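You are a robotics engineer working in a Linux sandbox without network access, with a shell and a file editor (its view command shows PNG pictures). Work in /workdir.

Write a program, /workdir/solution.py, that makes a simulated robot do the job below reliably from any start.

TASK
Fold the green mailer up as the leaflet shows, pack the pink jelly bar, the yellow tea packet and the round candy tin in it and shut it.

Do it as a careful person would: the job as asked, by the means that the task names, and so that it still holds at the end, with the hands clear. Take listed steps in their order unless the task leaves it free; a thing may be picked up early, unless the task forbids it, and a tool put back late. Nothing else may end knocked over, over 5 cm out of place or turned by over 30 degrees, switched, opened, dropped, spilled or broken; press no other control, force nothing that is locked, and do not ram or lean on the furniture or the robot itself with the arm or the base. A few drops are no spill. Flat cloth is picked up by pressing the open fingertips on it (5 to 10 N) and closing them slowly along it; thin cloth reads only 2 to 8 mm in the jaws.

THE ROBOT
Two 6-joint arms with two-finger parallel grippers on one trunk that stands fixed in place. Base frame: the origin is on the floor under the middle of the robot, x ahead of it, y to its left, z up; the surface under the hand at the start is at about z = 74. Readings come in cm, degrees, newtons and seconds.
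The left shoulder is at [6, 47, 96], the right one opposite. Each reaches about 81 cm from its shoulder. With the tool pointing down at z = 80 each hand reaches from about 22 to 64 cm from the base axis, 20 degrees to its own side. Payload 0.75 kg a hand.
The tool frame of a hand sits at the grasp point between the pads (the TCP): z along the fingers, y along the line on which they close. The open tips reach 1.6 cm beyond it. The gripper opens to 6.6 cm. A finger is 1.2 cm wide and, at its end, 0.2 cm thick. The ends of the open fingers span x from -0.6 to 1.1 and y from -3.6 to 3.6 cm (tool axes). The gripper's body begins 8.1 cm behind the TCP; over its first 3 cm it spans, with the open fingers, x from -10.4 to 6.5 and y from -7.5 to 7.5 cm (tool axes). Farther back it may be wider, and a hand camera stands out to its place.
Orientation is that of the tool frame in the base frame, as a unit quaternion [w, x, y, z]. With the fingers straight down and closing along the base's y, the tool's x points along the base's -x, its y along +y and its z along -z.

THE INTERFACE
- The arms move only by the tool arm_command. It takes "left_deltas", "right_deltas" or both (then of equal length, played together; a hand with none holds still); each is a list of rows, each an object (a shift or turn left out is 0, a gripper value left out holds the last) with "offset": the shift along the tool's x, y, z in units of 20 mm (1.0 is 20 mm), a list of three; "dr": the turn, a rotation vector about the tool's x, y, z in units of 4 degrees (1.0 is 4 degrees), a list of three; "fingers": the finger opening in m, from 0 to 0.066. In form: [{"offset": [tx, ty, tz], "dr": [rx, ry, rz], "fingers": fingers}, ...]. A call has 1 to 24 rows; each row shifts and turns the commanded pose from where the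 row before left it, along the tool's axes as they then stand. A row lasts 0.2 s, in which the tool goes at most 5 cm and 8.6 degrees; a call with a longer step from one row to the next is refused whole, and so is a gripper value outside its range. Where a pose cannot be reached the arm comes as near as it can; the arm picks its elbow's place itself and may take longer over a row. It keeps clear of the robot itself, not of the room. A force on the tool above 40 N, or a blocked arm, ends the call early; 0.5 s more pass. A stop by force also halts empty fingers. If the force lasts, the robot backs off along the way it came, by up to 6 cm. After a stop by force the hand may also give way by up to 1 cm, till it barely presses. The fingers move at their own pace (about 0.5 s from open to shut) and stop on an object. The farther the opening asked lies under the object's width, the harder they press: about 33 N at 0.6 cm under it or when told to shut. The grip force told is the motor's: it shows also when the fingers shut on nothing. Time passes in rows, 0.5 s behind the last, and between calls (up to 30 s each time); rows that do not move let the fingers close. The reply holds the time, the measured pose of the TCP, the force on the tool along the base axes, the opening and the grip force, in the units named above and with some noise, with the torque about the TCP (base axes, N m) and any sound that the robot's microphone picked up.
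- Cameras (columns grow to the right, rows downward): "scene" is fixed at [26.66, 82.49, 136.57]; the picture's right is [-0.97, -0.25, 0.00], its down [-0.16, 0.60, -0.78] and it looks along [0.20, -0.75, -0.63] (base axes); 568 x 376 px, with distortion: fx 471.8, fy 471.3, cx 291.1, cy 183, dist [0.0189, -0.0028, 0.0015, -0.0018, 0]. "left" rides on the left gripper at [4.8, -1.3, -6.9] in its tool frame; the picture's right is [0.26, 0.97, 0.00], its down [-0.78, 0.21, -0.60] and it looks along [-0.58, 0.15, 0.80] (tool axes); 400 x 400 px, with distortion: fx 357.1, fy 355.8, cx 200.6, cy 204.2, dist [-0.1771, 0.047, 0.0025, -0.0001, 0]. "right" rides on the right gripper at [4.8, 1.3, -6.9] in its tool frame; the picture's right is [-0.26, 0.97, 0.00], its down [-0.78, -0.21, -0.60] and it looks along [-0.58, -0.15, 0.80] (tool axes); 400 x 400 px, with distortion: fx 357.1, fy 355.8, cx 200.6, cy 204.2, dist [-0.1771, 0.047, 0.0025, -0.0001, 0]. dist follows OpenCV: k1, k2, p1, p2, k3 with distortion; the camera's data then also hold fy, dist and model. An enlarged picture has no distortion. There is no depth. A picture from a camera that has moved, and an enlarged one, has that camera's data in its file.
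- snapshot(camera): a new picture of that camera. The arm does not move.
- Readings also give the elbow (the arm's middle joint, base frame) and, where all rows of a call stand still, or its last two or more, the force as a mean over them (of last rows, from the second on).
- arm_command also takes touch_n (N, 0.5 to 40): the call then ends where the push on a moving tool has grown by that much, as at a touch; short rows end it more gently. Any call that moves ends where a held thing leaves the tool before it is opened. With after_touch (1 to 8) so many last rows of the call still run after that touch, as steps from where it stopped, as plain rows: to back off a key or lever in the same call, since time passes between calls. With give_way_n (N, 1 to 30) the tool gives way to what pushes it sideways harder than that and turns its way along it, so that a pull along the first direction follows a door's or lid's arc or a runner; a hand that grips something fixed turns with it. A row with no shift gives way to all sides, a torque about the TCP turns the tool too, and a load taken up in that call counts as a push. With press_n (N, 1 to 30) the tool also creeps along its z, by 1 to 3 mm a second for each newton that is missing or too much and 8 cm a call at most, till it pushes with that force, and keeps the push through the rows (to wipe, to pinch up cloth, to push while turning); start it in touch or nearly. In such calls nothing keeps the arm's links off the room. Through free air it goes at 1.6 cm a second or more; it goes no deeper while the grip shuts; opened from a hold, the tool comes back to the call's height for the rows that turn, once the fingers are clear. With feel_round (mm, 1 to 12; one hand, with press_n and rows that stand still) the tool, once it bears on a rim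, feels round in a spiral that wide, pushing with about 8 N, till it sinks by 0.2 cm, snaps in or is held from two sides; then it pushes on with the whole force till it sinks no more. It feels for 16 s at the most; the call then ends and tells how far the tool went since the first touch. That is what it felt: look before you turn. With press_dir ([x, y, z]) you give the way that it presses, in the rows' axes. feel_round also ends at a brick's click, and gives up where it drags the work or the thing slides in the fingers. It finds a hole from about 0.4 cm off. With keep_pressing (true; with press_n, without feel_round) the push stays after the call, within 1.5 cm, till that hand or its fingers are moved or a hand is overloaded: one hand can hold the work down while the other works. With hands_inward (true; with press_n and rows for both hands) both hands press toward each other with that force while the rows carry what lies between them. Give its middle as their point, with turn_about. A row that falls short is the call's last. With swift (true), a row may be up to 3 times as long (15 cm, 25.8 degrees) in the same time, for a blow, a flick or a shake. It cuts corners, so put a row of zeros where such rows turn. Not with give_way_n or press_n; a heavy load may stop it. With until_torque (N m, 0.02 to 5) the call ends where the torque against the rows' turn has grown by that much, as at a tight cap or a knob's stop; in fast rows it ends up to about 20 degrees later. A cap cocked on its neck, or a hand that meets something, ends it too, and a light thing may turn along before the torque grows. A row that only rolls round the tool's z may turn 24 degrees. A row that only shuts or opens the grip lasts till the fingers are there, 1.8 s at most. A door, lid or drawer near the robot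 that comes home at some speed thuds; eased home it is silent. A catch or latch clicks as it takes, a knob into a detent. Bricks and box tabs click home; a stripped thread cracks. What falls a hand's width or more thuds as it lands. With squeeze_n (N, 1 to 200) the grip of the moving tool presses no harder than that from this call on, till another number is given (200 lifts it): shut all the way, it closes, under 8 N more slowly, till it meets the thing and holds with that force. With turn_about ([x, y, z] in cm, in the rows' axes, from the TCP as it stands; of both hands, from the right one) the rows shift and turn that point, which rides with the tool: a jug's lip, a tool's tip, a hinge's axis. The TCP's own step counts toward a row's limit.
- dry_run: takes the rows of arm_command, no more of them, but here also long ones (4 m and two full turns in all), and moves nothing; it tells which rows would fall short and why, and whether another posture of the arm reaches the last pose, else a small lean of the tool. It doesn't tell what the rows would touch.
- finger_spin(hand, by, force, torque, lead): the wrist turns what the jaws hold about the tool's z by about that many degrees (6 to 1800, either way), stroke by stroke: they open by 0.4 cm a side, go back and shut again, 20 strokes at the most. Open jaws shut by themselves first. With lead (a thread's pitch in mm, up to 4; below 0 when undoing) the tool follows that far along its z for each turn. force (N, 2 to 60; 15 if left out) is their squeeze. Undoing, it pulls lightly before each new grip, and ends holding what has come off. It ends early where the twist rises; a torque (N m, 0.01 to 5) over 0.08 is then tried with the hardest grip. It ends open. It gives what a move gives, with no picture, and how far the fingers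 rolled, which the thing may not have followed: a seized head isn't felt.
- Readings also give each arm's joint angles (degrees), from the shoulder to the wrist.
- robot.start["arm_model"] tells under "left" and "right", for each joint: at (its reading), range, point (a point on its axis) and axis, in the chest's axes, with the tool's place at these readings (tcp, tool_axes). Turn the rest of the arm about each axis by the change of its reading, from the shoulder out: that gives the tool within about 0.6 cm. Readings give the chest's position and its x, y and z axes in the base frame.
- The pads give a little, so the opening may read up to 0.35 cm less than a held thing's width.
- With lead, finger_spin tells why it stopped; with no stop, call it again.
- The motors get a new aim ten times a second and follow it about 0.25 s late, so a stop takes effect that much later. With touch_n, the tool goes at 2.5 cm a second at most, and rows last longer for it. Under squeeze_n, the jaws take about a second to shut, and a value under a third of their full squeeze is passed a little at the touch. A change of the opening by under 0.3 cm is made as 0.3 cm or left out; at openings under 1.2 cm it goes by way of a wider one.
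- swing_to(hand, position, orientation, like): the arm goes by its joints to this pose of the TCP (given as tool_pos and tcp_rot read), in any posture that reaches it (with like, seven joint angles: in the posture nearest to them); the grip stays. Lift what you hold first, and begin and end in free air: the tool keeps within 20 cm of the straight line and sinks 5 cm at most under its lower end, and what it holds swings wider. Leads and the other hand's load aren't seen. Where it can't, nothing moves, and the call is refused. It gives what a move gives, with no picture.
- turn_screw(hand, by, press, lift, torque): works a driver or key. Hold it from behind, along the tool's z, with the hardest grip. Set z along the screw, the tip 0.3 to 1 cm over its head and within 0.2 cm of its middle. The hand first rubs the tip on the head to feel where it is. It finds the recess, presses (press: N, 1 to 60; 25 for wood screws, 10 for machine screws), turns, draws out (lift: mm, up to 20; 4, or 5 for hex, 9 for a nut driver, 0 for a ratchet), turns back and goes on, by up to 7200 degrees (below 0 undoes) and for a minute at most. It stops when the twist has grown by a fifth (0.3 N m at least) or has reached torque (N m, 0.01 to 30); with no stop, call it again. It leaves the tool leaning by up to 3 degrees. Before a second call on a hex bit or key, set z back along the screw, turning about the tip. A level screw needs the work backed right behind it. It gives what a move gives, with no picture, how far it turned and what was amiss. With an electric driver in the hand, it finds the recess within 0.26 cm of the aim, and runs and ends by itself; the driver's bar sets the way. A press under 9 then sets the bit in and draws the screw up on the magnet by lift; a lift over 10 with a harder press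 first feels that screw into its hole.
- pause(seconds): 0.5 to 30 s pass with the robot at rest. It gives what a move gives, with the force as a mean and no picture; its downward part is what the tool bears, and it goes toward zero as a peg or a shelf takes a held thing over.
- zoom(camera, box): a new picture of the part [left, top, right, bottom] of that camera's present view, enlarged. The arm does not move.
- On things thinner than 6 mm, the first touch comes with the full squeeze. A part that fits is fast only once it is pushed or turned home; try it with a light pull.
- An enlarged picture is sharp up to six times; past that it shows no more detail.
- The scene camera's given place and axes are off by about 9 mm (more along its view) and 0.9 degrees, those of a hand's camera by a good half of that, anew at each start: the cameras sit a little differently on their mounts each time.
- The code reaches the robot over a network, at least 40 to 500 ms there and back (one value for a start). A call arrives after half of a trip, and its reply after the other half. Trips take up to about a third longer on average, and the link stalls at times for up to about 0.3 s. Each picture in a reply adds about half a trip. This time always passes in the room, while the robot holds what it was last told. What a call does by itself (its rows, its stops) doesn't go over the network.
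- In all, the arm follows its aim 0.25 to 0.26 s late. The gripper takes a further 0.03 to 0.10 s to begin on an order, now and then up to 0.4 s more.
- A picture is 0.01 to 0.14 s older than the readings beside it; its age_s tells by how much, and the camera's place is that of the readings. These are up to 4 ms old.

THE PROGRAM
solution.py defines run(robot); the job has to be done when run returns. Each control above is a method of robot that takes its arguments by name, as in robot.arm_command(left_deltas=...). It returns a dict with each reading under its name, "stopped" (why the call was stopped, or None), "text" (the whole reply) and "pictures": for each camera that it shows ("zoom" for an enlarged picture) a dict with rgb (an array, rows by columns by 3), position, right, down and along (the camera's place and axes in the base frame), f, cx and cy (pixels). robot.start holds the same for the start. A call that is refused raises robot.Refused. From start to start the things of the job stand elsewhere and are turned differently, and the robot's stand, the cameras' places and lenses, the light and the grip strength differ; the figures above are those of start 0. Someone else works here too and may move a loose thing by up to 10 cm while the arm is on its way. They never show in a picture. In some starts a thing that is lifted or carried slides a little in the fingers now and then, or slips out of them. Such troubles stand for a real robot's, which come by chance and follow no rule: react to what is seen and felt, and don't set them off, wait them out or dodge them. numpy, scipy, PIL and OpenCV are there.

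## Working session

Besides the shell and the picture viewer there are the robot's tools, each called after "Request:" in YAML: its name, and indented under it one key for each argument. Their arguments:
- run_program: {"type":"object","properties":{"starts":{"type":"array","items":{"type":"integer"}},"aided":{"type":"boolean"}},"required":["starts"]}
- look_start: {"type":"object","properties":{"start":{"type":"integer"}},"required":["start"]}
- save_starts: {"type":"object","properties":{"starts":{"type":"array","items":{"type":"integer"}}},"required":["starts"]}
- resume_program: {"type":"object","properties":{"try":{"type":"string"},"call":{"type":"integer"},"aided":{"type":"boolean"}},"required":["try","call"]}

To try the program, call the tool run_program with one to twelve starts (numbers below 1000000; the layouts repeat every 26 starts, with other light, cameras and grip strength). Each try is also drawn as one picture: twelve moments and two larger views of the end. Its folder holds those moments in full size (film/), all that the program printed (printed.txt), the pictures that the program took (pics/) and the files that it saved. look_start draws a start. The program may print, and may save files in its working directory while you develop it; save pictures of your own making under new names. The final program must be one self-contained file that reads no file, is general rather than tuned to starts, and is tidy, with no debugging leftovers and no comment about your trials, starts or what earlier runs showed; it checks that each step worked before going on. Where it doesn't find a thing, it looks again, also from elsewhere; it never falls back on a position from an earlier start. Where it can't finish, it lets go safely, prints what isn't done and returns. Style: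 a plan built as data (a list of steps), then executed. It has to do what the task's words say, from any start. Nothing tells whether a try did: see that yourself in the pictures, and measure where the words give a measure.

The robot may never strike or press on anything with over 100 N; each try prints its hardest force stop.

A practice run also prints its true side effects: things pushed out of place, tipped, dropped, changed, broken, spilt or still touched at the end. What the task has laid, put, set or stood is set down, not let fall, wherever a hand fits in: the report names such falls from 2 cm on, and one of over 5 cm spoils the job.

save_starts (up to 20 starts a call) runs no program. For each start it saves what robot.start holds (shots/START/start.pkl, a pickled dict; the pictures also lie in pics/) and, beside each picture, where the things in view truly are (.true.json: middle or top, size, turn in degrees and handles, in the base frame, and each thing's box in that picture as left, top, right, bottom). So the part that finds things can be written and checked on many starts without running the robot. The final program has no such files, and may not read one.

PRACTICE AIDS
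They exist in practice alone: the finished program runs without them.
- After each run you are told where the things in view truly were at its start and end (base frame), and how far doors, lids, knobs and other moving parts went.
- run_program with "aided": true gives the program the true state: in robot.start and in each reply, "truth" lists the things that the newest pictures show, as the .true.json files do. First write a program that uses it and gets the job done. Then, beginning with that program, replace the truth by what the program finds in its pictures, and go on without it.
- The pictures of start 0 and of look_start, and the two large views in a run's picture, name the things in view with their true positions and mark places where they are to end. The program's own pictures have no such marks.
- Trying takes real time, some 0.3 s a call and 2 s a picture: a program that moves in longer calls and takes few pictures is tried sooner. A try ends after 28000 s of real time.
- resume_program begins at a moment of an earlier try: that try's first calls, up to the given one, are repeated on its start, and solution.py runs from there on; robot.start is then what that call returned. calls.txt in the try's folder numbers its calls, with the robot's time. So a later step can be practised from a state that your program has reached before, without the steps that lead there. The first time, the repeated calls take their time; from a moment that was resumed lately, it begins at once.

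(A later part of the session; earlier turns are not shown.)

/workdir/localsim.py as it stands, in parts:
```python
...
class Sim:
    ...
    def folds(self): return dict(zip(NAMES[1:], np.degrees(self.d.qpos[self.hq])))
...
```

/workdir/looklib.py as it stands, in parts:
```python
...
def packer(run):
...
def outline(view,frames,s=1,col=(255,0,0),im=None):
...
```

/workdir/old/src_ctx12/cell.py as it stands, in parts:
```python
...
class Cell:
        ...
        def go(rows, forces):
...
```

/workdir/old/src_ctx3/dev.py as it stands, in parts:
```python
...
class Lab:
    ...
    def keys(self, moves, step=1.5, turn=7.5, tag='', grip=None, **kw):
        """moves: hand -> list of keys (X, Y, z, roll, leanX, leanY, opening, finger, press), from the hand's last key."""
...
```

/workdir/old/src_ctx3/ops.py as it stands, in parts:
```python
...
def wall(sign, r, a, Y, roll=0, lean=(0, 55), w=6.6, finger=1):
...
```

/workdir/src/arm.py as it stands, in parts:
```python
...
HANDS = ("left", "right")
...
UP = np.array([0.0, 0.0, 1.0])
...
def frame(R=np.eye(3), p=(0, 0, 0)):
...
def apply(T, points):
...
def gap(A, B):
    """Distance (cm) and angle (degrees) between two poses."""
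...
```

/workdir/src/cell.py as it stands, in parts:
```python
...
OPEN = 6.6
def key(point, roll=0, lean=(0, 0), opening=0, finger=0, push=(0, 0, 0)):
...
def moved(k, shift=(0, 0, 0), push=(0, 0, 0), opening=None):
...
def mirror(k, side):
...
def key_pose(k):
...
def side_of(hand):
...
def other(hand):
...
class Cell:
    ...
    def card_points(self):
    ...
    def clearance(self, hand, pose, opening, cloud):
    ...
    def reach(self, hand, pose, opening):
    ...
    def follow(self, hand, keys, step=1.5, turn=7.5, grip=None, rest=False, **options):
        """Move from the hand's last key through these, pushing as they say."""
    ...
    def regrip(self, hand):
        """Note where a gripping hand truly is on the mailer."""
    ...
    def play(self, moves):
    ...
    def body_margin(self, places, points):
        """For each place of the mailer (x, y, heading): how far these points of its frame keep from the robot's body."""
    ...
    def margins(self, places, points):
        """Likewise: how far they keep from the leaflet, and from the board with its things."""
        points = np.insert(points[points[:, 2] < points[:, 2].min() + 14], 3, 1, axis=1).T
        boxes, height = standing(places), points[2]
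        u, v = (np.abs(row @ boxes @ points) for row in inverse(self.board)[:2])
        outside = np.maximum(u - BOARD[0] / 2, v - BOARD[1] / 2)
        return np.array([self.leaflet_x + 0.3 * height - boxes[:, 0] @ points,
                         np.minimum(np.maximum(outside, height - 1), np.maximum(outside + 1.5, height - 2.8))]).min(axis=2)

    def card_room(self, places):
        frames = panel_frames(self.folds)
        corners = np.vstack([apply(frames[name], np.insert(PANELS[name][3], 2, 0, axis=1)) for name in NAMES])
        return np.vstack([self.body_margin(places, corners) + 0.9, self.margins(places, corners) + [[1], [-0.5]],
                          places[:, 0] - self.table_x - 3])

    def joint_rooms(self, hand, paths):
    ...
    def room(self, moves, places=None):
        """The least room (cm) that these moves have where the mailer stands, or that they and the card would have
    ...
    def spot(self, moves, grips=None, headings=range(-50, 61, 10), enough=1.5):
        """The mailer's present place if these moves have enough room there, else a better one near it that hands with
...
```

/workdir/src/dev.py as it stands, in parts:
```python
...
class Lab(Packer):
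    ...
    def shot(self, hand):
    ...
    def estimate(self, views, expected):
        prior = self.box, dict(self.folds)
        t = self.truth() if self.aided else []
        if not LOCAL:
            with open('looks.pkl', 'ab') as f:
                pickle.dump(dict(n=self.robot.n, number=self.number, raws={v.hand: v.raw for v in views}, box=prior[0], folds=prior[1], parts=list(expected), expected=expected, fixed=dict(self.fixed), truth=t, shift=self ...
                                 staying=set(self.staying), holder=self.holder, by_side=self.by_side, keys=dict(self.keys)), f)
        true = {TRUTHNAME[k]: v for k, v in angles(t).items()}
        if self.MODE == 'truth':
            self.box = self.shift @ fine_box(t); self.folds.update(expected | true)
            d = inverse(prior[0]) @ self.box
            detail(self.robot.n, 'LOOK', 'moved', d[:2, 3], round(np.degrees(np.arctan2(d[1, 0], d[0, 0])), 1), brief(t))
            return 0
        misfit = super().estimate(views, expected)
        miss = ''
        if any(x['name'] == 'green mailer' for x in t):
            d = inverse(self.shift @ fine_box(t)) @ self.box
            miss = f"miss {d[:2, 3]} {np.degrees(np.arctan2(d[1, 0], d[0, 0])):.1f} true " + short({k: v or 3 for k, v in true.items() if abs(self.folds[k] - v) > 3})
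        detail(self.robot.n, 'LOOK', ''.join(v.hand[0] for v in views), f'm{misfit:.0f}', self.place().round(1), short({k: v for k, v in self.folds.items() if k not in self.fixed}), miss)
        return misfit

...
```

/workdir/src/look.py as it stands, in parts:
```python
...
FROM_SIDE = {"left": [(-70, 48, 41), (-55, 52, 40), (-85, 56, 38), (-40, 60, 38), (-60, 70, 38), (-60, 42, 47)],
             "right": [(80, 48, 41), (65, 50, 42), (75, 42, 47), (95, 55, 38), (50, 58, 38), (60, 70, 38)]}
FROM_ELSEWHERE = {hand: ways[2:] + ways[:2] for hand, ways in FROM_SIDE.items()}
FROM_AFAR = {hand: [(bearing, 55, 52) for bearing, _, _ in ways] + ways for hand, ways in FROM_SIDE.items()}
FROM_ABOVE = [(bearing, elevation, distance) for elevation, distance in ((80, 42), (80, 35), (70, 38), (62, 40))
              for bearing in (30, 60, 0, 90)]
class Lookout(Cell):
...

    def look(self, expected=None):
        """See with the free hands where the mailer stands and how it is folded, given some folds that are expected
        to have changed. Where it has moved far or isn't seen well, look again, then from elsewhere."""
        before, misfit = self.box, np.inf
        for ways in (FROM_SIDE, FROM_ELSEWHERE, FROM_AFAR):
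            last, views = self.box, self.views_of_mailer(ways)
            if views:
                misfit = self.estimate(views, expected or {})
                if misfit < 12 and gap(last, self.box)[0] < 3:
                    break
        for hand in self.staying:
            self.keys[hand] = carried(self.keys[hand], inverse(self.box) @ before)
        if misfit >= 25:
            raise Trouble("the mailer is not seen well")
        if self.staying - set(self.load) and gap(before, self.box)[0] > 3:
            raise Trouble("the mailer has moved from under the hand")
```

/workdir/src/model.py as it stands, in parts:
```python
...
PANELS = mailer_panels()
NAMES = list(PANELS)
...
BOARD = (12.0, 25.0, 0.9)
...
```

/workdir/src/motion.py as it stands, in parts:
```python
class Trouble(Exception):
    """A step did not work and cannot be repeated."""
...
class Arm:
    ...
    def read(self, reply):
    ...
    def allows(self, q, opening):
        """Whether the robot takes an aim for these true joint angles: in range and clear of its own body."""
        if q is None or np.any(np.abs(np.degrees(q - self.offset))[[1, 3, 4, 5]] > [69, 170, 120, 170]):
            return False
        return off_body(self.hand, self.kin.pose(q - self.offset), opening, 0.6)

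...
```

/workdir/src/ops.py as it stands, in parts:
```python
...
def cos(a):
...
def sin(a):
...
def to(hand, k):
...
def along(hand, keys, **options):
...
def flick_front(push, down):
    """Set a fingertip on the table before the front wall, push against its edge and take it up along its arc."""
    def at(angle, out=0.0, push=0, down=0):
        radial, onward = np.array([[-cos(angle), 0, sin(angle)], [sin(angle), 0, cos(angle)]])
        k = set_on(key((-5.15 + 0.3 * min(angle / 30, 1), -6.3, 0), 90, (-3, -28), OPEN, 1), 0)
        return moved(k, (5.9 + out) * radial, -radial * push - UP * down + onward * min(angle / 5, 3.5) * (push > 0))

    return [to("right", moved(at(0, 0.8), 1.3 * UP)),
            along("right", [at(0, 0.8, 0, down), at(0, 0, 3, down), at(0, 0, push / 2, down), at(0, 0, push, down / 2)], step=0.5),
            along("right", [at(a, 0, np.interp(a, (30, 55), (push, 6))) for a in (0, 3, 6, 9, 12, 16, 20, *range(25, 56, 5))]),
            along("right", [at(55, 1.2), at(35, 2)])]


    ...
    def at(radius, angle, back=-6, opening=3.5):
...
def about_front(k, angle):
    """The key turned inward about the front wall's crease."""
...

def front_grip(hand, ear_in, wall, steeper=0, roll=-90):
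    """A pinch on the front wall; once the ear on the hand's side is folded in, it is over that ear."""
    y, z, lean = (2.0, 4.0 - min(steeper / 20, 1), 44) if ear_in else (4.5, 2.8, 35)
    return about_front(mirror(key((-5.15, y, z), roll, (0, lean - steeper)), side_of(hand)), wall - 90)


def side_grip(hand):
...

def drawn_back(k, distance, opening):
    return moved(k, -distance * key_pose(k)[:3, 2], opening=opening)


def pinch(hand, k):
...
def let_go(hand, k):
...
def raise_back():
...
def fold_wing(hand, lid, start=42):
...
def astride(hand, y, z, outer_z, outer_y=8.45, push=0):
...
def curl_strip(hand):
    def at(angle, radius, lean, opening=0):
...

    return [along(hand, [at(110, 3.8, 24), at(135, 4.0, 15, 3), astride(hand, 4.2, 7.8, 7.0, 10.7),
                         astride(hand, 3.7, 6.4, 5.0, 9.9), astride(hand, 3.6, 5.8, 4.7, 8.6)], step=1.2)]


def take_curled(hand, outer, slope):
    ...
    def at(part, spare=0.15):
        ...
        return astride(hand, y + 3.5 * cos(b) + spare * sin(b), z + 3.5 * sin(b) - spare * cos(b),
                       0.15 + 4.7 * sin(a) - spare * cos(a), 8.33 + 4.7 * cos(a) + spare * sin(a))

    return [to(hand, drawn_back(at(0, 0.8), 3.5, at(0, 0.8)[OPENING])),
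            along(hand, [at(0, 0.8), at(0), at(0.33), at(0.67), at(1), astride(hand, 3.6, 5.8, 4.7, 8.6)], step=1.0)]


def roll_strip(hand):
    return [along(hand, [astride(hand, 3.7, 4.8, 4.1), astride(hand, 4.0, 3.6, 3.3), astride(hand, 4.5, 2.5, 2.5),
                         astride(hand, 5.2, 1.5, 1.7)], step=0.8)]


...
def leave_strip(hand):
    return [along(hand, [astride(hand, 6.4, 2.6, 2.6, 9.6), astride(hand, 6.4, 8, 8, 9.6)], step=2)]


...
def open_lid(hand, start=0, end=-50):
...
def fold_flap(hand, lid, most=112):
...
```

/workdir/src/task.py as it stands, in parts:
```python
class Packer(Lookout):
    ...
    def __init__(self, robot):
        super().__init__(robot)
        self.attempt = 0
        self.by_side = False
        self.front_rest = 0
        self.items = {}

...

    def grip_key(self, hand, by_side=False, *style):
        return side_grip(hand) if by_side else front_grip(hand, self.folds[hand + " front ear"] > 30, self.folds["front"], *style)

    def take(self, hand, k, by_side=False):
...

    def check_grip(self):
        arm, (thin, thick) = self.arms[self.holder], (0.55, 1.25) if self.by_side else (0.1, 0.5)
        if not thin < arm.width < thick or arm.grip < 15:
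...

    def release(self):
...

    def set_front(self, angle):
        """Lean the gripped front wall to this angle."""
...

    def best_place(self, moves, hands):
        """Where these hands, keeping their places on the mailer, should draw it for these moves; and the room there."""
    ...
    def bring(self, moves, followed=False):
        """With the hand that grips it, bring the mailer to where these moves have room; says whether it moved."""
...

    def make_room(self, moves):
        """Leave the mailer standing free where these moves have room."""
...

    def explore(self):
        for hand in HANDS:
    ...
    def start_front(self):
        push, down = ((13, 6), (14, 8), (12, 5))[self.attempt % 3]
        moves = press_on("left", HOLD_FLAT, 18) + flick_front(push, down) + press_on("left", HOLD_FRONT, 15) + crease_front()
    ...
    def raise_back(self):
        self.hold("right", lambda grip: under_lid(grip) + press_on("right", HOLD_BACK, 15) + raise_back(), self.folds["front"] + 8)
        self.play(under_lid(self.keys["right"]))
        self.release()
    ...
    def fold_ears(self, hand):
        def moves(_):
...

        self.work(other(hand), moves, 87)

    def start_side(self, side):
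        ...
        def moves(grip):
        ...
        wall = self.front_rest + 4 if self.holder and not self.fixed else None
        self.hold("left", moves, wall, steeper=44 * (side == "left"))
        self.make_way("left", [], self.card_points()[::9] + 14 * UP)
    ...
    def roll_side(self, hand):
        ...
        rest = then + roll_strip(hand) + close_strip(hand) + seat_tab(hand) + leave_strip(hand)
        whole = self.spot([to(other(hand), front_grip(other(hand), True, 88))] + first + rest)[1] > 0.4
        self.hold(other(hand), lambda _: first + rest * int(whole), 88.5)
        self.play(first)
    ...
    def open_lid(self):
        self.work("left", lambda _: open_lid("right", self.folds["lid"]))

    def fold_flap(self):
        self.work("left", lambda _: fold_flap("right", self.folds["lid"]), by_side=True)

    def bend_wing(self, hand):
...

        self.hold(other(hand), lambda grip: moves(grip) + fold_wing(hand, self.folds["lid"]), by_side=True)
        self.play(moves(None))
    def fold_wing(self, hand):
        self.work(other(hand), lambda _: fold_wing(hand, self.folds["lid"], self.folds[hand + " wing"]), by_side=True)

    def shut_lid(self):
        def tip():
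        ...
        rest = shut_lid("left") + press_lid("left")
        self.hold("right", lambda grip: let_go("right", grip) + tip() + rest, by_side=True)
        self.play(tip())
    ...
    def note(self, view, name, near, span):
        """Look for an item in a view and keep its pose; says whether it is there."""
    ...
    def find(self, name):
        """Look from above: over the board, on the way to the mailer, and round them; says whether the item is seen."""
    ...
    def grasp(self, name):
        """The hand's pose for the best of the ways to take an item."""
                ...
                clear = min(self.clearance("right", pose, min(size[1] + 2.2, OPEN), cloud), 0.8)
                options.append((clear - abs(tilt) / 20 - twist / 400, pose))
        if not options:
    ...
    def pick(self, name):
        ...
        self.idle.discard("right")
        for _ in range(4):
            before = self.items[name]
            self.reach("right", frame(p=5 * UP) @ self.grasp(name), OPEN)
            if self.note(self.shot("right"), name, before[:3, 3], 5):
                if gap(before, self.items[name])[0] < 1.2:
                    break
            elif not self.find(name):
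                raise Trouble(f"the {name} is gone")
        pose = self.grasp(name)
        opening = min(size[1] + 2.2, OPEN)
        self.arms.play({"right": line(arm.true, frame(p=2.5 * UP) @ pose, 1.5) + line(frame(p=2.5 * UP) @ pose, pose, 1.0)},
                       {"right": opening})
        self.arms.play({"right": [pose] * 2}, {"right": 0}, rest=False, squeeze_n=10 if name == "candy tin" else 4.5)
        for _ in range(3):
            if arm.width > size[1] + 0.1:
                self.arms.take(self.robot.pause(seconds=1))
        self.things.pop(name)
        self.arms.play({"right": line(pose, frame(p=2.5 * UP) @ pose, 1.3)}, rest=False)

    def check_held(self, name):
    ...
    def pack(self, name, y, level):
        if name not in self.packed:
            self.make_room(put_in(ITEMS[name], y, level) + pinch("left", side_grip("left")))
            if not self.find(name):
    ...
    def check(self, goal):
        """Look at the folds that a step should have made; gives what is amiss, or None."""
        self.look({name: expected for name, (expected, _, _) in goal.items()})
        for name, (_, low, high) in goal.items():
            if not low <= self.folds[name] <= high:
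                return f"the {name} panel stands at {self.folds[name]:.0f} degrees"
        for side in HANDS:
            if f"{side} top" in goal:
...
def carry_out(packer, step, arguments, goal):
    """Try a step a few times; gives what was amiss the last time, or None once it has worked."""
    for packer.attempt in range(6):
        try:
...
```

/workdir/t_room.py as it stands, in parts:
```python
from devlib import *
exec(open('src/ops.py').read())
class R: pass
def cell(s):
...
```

```bash
cd /workdir && python - <<'E'
def sub(p,pairs):
    s=open(p).read()
    for a,b in pairs:
        assert s.count(a)==1,(p,a,s.count(a))
        s=s.replace(a,b)
    open(p,'w').write(s)
def between(p,a,b,new):
    s=open(p).read(); i=s.index(a); j=s.index(b,i); open(p,'w').write(s[:i]+new+s[j:])
between('src/ops.py','def front_grip(','def drawn_back(','''# Ways to pinch the front wall: the fingertips' y and z, and the hand's lean and roll. BY_SIDE pinches a side wall.
LEANING = [(4.5, 2.8, 35, -90), (2.0, 3.0, 35, -90), (2.0, 3.2, 35, 90), (2.0, 2.8, 20, -90), (2.0, 2.8, 20, 90)]
UPRIGHT = [(2.0, 2.8, 0, -90), (2.0, 2.8, -12, -90)]
ASIDE = [(2.2, 4.15, 48, -90)]
BY_SIDE = [()]


def grip_key(hand, style, wall):
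    if not style:
        return mirror(key((-0.8, 8.0, 4.0), 180, (-38, 0)), side_of(hand))
    y, z, lean, roll = style
    return about_front(mirror(key((-5.15, y, z), roll, (0, lean)), side_of(hand)), wall - 90)


''')
sub('src/ops.py',[
("astride(hand, 4.2, 7.8, 7.0, 10.7),\n                         astride(hand, 3.7, 6.4, 5.0, 9.9), astride(hand, 3.6, 5.8, 4.7, 8.6)]",
 "astride(hand, 4.2, 7.8, 6.3, 10.7),\n                         astride(hand, 3.7, 6.4, 4.5, 9.9), astride(hand, 3.6, 5.8, 4.2, 8.6)]"),
("at(1), astride(hand, 3.6, 5.8, 4.7, 8.6)]","at(1), astride(hand, 3.6, 5.8, 4.2, 8.6)]"),
("0.15 + 4.7 * sin(a) - spare * cos(a), 8.33 + 4.7 * cos(a) + spare * sin(a))","0.15 + 4.3 * sin(a) - spare * cos(a), 8.33 + 4.3 * cos(a) + spare * sin(a))"),
("astride(hand, 3.7, 4.8, 4.1), astride(hand, 4.0, 3.6, 3.3)","astride(hand, 3.7, 4.8, 3.7), astride(hand, 4.0, 3.6, 3.1)"),
("astride(hand, 6.4, 8, 8, 9.6)","astride(hand, 6.4, 8, 7.3, 9.6)"),
('''    return [to("right", moved(at(0, 0.8), 1.3 * UP)),
            along("right", [at(0, 0.8, 0, down), at(0, 0, 3, down),''','''    return [to("right", moved(at(0, 0.8), (0, 1, 1.3))),
            along("right", [moved(at(0, 0.8), (0, 1, 0), -UP * down), at(0, 0, 3, down),'''),
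('''[at(a, 0, np.interp(a, (30, 55), (push, 6))) for a in (0, 3, 6, 9, 12, 16, 20, *range(25, 56, 5))]),
            along("right", [at(55, 1.2), at(35, 2)])]''','''[at(a, 0, np.interp(a, (30, 55), (push, 6))) for a in (0, 3, 6, 9, 12, 16, 20, *range(25, 66, 5))]),
            along("right", [at(65, 1.2), at(40, 2)])]'''),
])
between('src/task.py','    def grip_key(','    def check_grip(','''    def take(self, hand, style):
        self.play(pinch(hand, grip_key(hand, style, self.folds["front"])))
        self.holder, self.style, self.front_rest = hand, style, self.folds["front"]
        self.staying.add(hand)
        self.check_grip()
        self.look()
        self.regrip(hand)

''')
between('src/task.py','    def set_front(','    def best_place(','''    def with_front(self, angle):
        """The holding hand's key that has the front wall at this angle."""
        k = self.keys[self.holder]
        x, _, z = key_pose(k)[:3, 1]
        return k if angle is None else about_front(k, angle - np.degrees(np.arctan2(x, z)) % 180)

    def set_front(self, angle):
        if angle is not None:
            self.follow(self.holder, [self.with_front(angle)], turn=3, rest=True)
            self.folds["front"] = angle

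    def fitting(self, hand, styles):
        """Those of these ways to pinch the mailer in which the hand is clear of its other panels."""
        poses = [self.box @ key_pose(grip_key(hand, style, self.folds["front"])) for style in styles]
        gaps = np.array([self.clearance(hand, pose, 3.8, self.card_points()) for pose in poses])
        return [style for style, clear in zip(styles, gaps) if clear >= min(gaps.max(), 0.2)]

''')
between('src/task.py','    def make_room(','    def explore(','''    def leave_for(self, moves):
        """Where a hand holds the mailer: bring it to where these moves have room, and let go."""
        if self.holder:
            self.bring(let_go(self.holder, self.keys[self.holder]) + moves)
            self.release()
            self.look()

    def make_room(self, moves):
        """Leave the mailer standing free where these moves have room."""
        def merit(option):
            k = grip_key(*option, self.folds["front"])
            here, there = self.room(pinch(option[0], k)), self.spot(pinch(option[0], k) + moves, {option[0]: k})[1]
            return min(4 * here, here + 0.5, there, 1.8) - options.index(option) / 60

        self.leave_for(moves)
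        for slack in (0.3, 0.6, 1.0):
            if self.room(moves) >= min(1.3, self.spot(moves)[1]) - slack:
                break
            options = [(hand, style) for hand in HANDS for style in self.fitting(hand, LEANING + UPRIGHT)]
            self.take(*max(options, key=merit))
            self.leave_for(moves)

    def hold(self, hand, work, styles, wall=None):
        """Have this hand hold the mailer in one of these ways, with the front wall at this angle, at a place where
        the moves that work(grip) gives have room."""
        def taking(style):
            rest = self.front_rest if self.holder else self.folds["front"]
            return pinch(hand, grip_key(hand, style, rest)) + [along(hand, [grip_key(hand, style, wall or rest)])]

        def working(k):
            return [along(hand, [k])] + work(k)

        grips = {style: grip_key(hand, style, wall or self.folds["front"]) for style in self.fitting(hand, styles)}
        rooms = {style: min(self.spot(working(k))[1], 1.6) for style, k in grips.items()}
        style = max(grips, key=lambda style: rooms[style] - styles.index(style) / 12)
        k, enough = grips[style], min(rooms[style] - 0.4, 0.6)
        if self.holder != hand or self.style not in styles or self.best_place(working(self.with_front(wall)), [hand])[1] < enough:
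            self.leave_for(taking(style) + work(k))
            if self.room(taking(style)) < 0.6 or self.spot(working(k), {hand: k})[1] < enough:
                self.make_room(taking(style) + work(k))
                self.make_room(taking(style))
            self.take(hand, style)
            self.set_front(wall)
        self.check_grip()
        self.regrip(hand)
        moved_it = self.bring(working(self.with_front(wall)))
        if wall and abs(wall - self.folds["front"]) > 3:
            self.set_front(wall)
        if moved_it:
            self.look()

    def work(self, holder, moves, styles, wall=None):
        """Hold the mailer and make these moves, which are worked out anew from the last look."""
        self.hold(holder, moves, styles, wall)
        self.play(moves(self.keys[holder]))

''')
sub('src/task.py',[
("        self.by_side = False\n","        self.style = None\n"),
("(0.55, 1.25) if self.by_side else (0.1, 0.5)","(0.1, 0.5) if self.style else (0.55, 1.25)"),
("push, down = ((13, 6), (14, 8), (12, 5))[self.attempt % 3]","push, down = (12, 2.5) if self.folds[\"front\"] > 6 else ((12, 5), (13, 3.5), (13, 6.5))[self.attempt % 3]"),
('''+ raise_back(), self.folds["front"] + 8)''','''+ raise_back(),
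                  LEANING, self.folds["front"] + 8)'''),
("self.work(other(hand), moves, 87)","self.work(other(hand), moves, LEANING, 87)"),
('''self.hold("left", moves, wall, steeper=44 * (side == "left"))''','''self.hold("left", moves, UPRIGHT if side == "left" else LEANING, wall)'''),
("front_grip(other(hand), True, 88)","grip_key(other(hand), *ASIDE, 88)"),
("first + rest * int(whole), 88.5)","first + rest * int(whole), ASIDE, 88.5)"),
('''open_lid("right", self.folds["lid"]))''','''open_lid("right", self.folds["lid"]), ASIDE + LEANING[:3])'''),
('''fold_flap("right", self.folds["lid"]), by_side=True)''','''fold_flap("right", self.folds["lid"]), BY_SIDE)'''),
('''fold_wing(hand, self.folds["lid"]), by_side=True)''','''fold_wing(hand, self.folds["lid"]), BY_SIDE)'''),
('''self.folds[hand + " wing"]), by_side=True)''','''self.folds[hand + " wing"]), BY_SIDE)'''),
("+ tip() + rest, by_side=True)","+ tip() + rest, BY_SIDE)"),
('''pinch("left", side_grip("left"))''','''pinch("left", grip_key("left", *BY_SIDE, 90))'''),
('''        for _ in range(4):
            before = self.items[name]
            self.reach("right", frame(p=5 * UP) @ self.grasp(name), OPEN)
            if self.note(self.shot("right"), name, before[:3, 3], 5):
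                if gap(before, self.items[name])[0] < 1.2:
                    break
            elif not self.find(name):
                raise Trouble(f"the {name} is gone")
        pose = self.grasp(name)
''','''        pose = self.grasp(name)
        for _ in range(5):
            self.reach("right", frame(p=5 * UP) @ pose, OPEN)
            if not self.note(self.shot("right"), name, self.items[name][:3, 3], 5) and not self.find(name):
                raise Trouble(f"the {name} is gone")
            pose = self.grasp(name)
            if np.all(np.array(gap(arm.true, frame(p=5 * UP) @ pose)) < (1.5, 22)):
                break
        else:
            raise Trouble(f"the {name} does not lie still")
'''),
('''                options.append((clear - abs(tilt) / 20 - twist / 400, pose))''','''                options.append((clear - abs(tilt) / 20 - (twist / 160) ** 4 - gap(arm.true, pose)[1] / 600, pose))'''),
('''        self.look({name: expected for name, (expected, _, _) in goal.items()})
        for name, (_, low, high) in goal.items():
            if not low <= self.folds[name] <= high:
                return f"the {name} panel stands at {self.folds[name]:.0f} degrees"
''','''        for ways in (LOOKS, LOOKS[::-1]):
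            self.look({name: expected for name, (expected, _, _) in goal.items()}, ways)
            faults = [name for name, (_, low, high) in goal.items() if not low <= self.folds[name] <= high]
            if not faults:
                break
        else:
            return f"the {faults[0]} panel stands at {self.folds[faults[0]]:.0f} degrees"
'''),
("for packer.attempt in range(6):","for packer.attempt in range(7):"),
])
sub('src/look.py',[
("FROM_ABOVE = [","LOOKS = FROM_SIDE, FROM_ELSEWHERE, FROM_AFAR\nFROM_ABOVE = ["),
("def look(self, expected=None):","def look(self, expected=None, looks=LOOKS):"),
("for ways in (FROM_SIDE, FROM_ELSEWHERE, FROM_AFAR):","for ways in looks:"),
])
sub('src/cell.py',[
('''        outside = np.maximum(u - BOARD[0] / 2, v - BOARD[1] / 2)
        return np.array([self.leaflet_x + 0.3 * height - boxes[:, 0] @ points,
                         np.minimum(np.maximum(outside, height - 1), np.maximum(outside + 1.5, height - 2.8))]).min(axis=2)
''','''        outside = np.maximum(u - BOARD[0] / 2, v - BOARD[1] / 2)
        over_board, over_items = (np.minimum(height - top, 8 * (height - top)) for top in (1, 2.8))
        return np.array([self.leaflet_x + 0.3 * height - boxes[:, 0] @ points,
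                         np.minimum(np.maximum(outside, over_board), np.maximum(outside + 1.5, over_items))]).min(axis=2)
'''),
('''        corners = np.vstack([apply(frames[name], np.insert(PANELS[name][3], 2, 0, axis=1)) for name in NAMES])
        return np.vstack([self.body_margin(places, corners) + 0.9, self.margins(places, corners) + [[1], [-0.5]],
                          places[:, 0] - self.table_x - 3])
''','''        outline = np.vstack([apply(frames[name], points) for name, points in OUTLINES.items()])
        leaflet, board = self.margins(places, outline)
        return np.array([self.body_margin(places, outline) + 0.9, leaflet + 1, np.minimum(board - 0.5, 4 * board),
                         places[:, 0] - self.table_x - 3])
'''),
])
sub('src/motion.py',[
('''        if q is None or np.any(np.abs(np.degrees(q - self.offset))[[1, 3, 4, 5]] > [69, 170, 120, 170]):
            return False
''','''        limits = np.maximum(np.radians([360, 69, 360, 170, 120, 170]), np.abs(self.q) + 1e-3)
        if q is None or np.any(np.abs(q - self.offset) > limits):
            return False
'''),
])
s=open('src/model.py').read()
s+='''OUTLINES = {name: np.insert(np.vstack([np.linspace(a, b, int(np.hypot(*np.subtract(a, b)) / 2.4) + 1, endpoint=False)
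                                       for a, b in zip(outline, outline[1:] + outline[:1])]), 2, 0, axis=1)
            for name, (*_, outline) in PANELS.items()}
'''
open('src/model.py','w').write(s)
s=open('src/dev.py').read().replace("by_side=self.by_side","by_side=self.style"); open('src/dev.py','w').write(s)
E
grep -n "by_side\|front_grip\|side_grip" src/*.py | cut -c1-120; python -c "
from devlib import *
print(sum(map(len,OUTLINES.values())))"
```

```text
src/dev.py:156:                                 staying=set(self.staying), holder=self.holder, by_side=self.style, keys=
276
```

```bash
cd /workdir && ls && wc -l src/*.py && cat mk.sh && cat t_kin.py
```

```text
c.sh
cal.pkl
d.sh
devlib.py
e.sh
f.sh
g.sh
kin.txt
kin_a.txt
kin_b.txt
known.pkl
known.py
l.sh
lat.py
lg.sh
loc.py
localsim.py
looklib.py
mk.sh
mont.py
old
pics
rect.py
rep.py
runs
s.sh
shots
solution.py
src
start0
t_all.py
t_b.py
t_c3.py
t_c4.py
t_c5.py
t_c6.py
t_c7.py
t_c8.py
t_cal.py
t_cal2.py
t_cb.py
t_ear.py
t_f1.py
t_f2.py
t_flick.py
t_fr.py
t_h2.py
t_h3.py
t_h4.py
t_h5.py
t_hh.py
t_i1.py
t_i2.py
t_i3.py
t_k2.py
t_k3.py
t_kin.py
t_l1.py
t_l2.py
t_l3.py
t_l4.py
t_lay.py
t_mv.py
t_ph.py
t_r3.py
t_r4.py
t_roll.py
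t_room.py
t_room2.py
t_s1.py
t_s2.py
t_s4.py
t_slot.py
t_st.py
t_top.py
t_v1.py
t_v10.py
t_v11.py
t_v2.py
t_v3.py
t_v4.py
t_v5.py
t_v6.py
t_v7.py
t_v8.py
t_v9.py
t_x.py
tx.sh
v
x_flick.py
   128 src/arm.py
   316 src/cell.py
   257 src/dev.py
   172 src/fit.py
   146 src/look.py
   162 src/model.py
   187 src/motion.py
   335 src/ops.py
   491 src/task.py
   350 src/vision.py
  2544 total
#!/bin/bash
# usage: ./mk.sh "arguments of develop()"   or   ./mk.sh final
cd /workdir/src
if [ "$1" = final ]; then cat arm.py model.py motion.py cell.py vision.py fit.py look.py ops.py task.py > ../solution.py; exit; fi
cat arm.py model.py motion.py cell.py vision.py fit.py look.py ops.py task.py dev.py $2 > ../solution.py
printf "\n\ndef run(robot):\n    develop(robot, $1)\n" >> ../solution.py
"""Kinematic dry run of the whole plan: python t_kin.py [layouts...]"""
import sys,pickle,time,os
from devlib import *
import devlib as D
from t_b import things
KNOWN=pickle.load(open('known.pkl','rb')) if os.path.exists('known.pkl') else {}
class Stub:
    class Refused(Exception): pass
    def __init__(s,lay): s.start=pickle.load(open(f'shots/{lay}/start.pkl','rb'))
    def pause(s,seconds): return None
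class KArms(Arms):
    def take(s,r): pass
    def settle(s,hand): pass
    def play(s,paths,openings=None,pushes=None,rest=True,free=False,**o):
        n=max(map(len,paths.values())); s.c.sim+=0.2*n+0.9+0.6*rest; s.text+='click'
        for k in range(n):
            for h,path in paths.items():
                a=s.arm[h]; q=a.solve(path[min(k,len(path)-1)])
                if q is None: raise Trouble(f'{h} does not reach')
                d=np.degrees(q); g=list(np.atleast_1d((openings or {}).get(h,a.opening))); w=g[min(k,len(g)-1)]
                if not off_body(h,a.kin.pose(q),w): raise Trouble(f'{h} keep-out')
                if d[1]>70 or abs(d[3])>175 or abs(d[5])>175 or d[4]>126: raise Stopped(f'{h} limit {d.round()}')
                if np.abs(d-np.degrees(a.q))[[3,5]].max()>(200 if free else 50) or (d[4]<5 and not free): raise Stopped(f'{h} singular {d.round()}')
                a.q=q; a.pose=a.kin.pose(q); a.opening=w; a.width=max(w,s.c.held if h=='right' else 0)
            if k%2==0 or k==n-1:
                l=s.arm['left']; dist=s.c.hand_gap()
                if dist<s.c.near[0]: s.c.near=(dist,s.c.number)
class Kin(Packer):
    def __init__(s,lay,rng):
        super().__init__(Stub(lay)); s.arms=KArms(s.robot); s.arms.c=s; s.lay=lay; s.sim=100; s.near=(9,0); s.notes=[]; s.held=0; s.rng=rng; s.number=0
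    def hand_gap(s):
        best=9
        for h in HANDS:
            a=s.arms[h]; loc=apply(inverse(a.true),s.arm_points(other(h))); loc=loc[(np.abs(loc-[-2.5,0,-9])<[13,11,14]).all(axis=1)]
            if len(loc): best=min(best,*[(loc@p[:,:3].T+p[:,3]).max(axis=1).min() for p in hand_shape(h,round(a.opening))[0]])
        return best
    def explore(s):
        s.T=t=things(s.lay); m=t['green mailer']; b=t.get('preserves board') or t['pink jelly bar']
        s.box=standing((*m['centre'][:2],m['yaw']+90)); x=s.card_points()[:,0]
        s.board=standing((*b['centre'][:2],b['yaw'])); s.table_x,s.leaflet_x=KNOWN.get(s.lay,(x.min(),max(59,x.max())))
        for h in HANDS: s.arms[h].offset=np.radians(s.rng.normal(0,1,6)*[.7,.2,.3,2.5,.7,2.5])
        s.things['board']=apply(s.board,slab(BOARD))
        for h in HANDS: s.reach(h,s.tour(h,11)[-1],OPEN)
    def shot(s,h): s.sim+=.3
    def estimate(s,views,expected): s.folds|=expected; return 0
    def seen_inside(s,name,level): s.turn_to('right',s.box[:3,3],FROM_ABOVE); return True
    def check_grip(s): pass
    def check_held(s,name): pass
    def note(s,view,name,near,span):
        t=s.T.get(ITEMNAME[name])
        if t is None: t={'centre':s.board[:3,3]+[0,0,1.8],'yaw':0}
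        s.items[name]=frame(rz(np.radians(t['yaw'])),(*t['centre'][:2],t['centre'][2]-0.9)); s.things[name]=apply(s.items[name],slab(ITEMS[name])); return True
    def drag(s,place,*a):
        super().drag(place,*a); s.notes.append(f'{s.number}d' if s.holder else f's{len(a[0])}')
        if not s.holder: s.box=standing(s.place()+s.rng.normal(0,1,3)*[.3,.3,2])
    def spot(s,moves,*a):
        p,r=super().spot(moves,*a); s.last_room=r
        return p,r
    why=Lab.why
    def play(s,moves):
        r=s.room(moves) if moves else 9
        if r<-0.1 and (s.low is None or r<s.low[1]): s.low=(s.number,round(r,1),s.why(s.place(),moves,0))
        super().play(moves)
    def take(s,h,k,*a):
        super().take(h,k,*a); s.notes.append('t'); s.box=standing(s.place()+s.rng.normal(0,1,3)*[.2,.2,.7])
def dry(lay,last=99,seed=0):
    c=Kin(lay,np.random.default_rng(seed)); out=[]; t0=time.process_time()
    for c.number,(words,step,args,goal) in enumerate(PLAN[:last+1]):
        c.low=None
        for c.attempt in range(3):
            try:
                getattr(c,step.__name__)(*args); goal and c.check(goal); break
            except Trouble as e:
                out.append(f'!{c.number}:{str(e)[:44]}@{[f.name for f in traceback.extract_tb(e.__traceback__)][1:4][-2:]}'.replace("'",'').replace('the ',''))
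                c.let_all_go()
        else: out.append('FAILED'); break
        if c.low: out.append(f'{c.number}:{c.low[1]}({c.low[2]})')
    print(lay,f'sim{c.sim:.0f} cpu{time.process_time()-t0:.0f} gap{c.near[0]:.1f}@{c.near[1]}',''.join(n for n in c.notes if n[0]=='s'),f"d{sum(n[-1]=='d' for n in c.notes)} t{c.notes.count('t')}",' '.join(dict.fromkeys(out)),flush=True)
    return c
if __name__=='__main__':
    last=int(os.environ.get('LAST',99))
    for lay in map(int,sys.argv[1:] or range(26)): dry(lay%26,last,lay)
```

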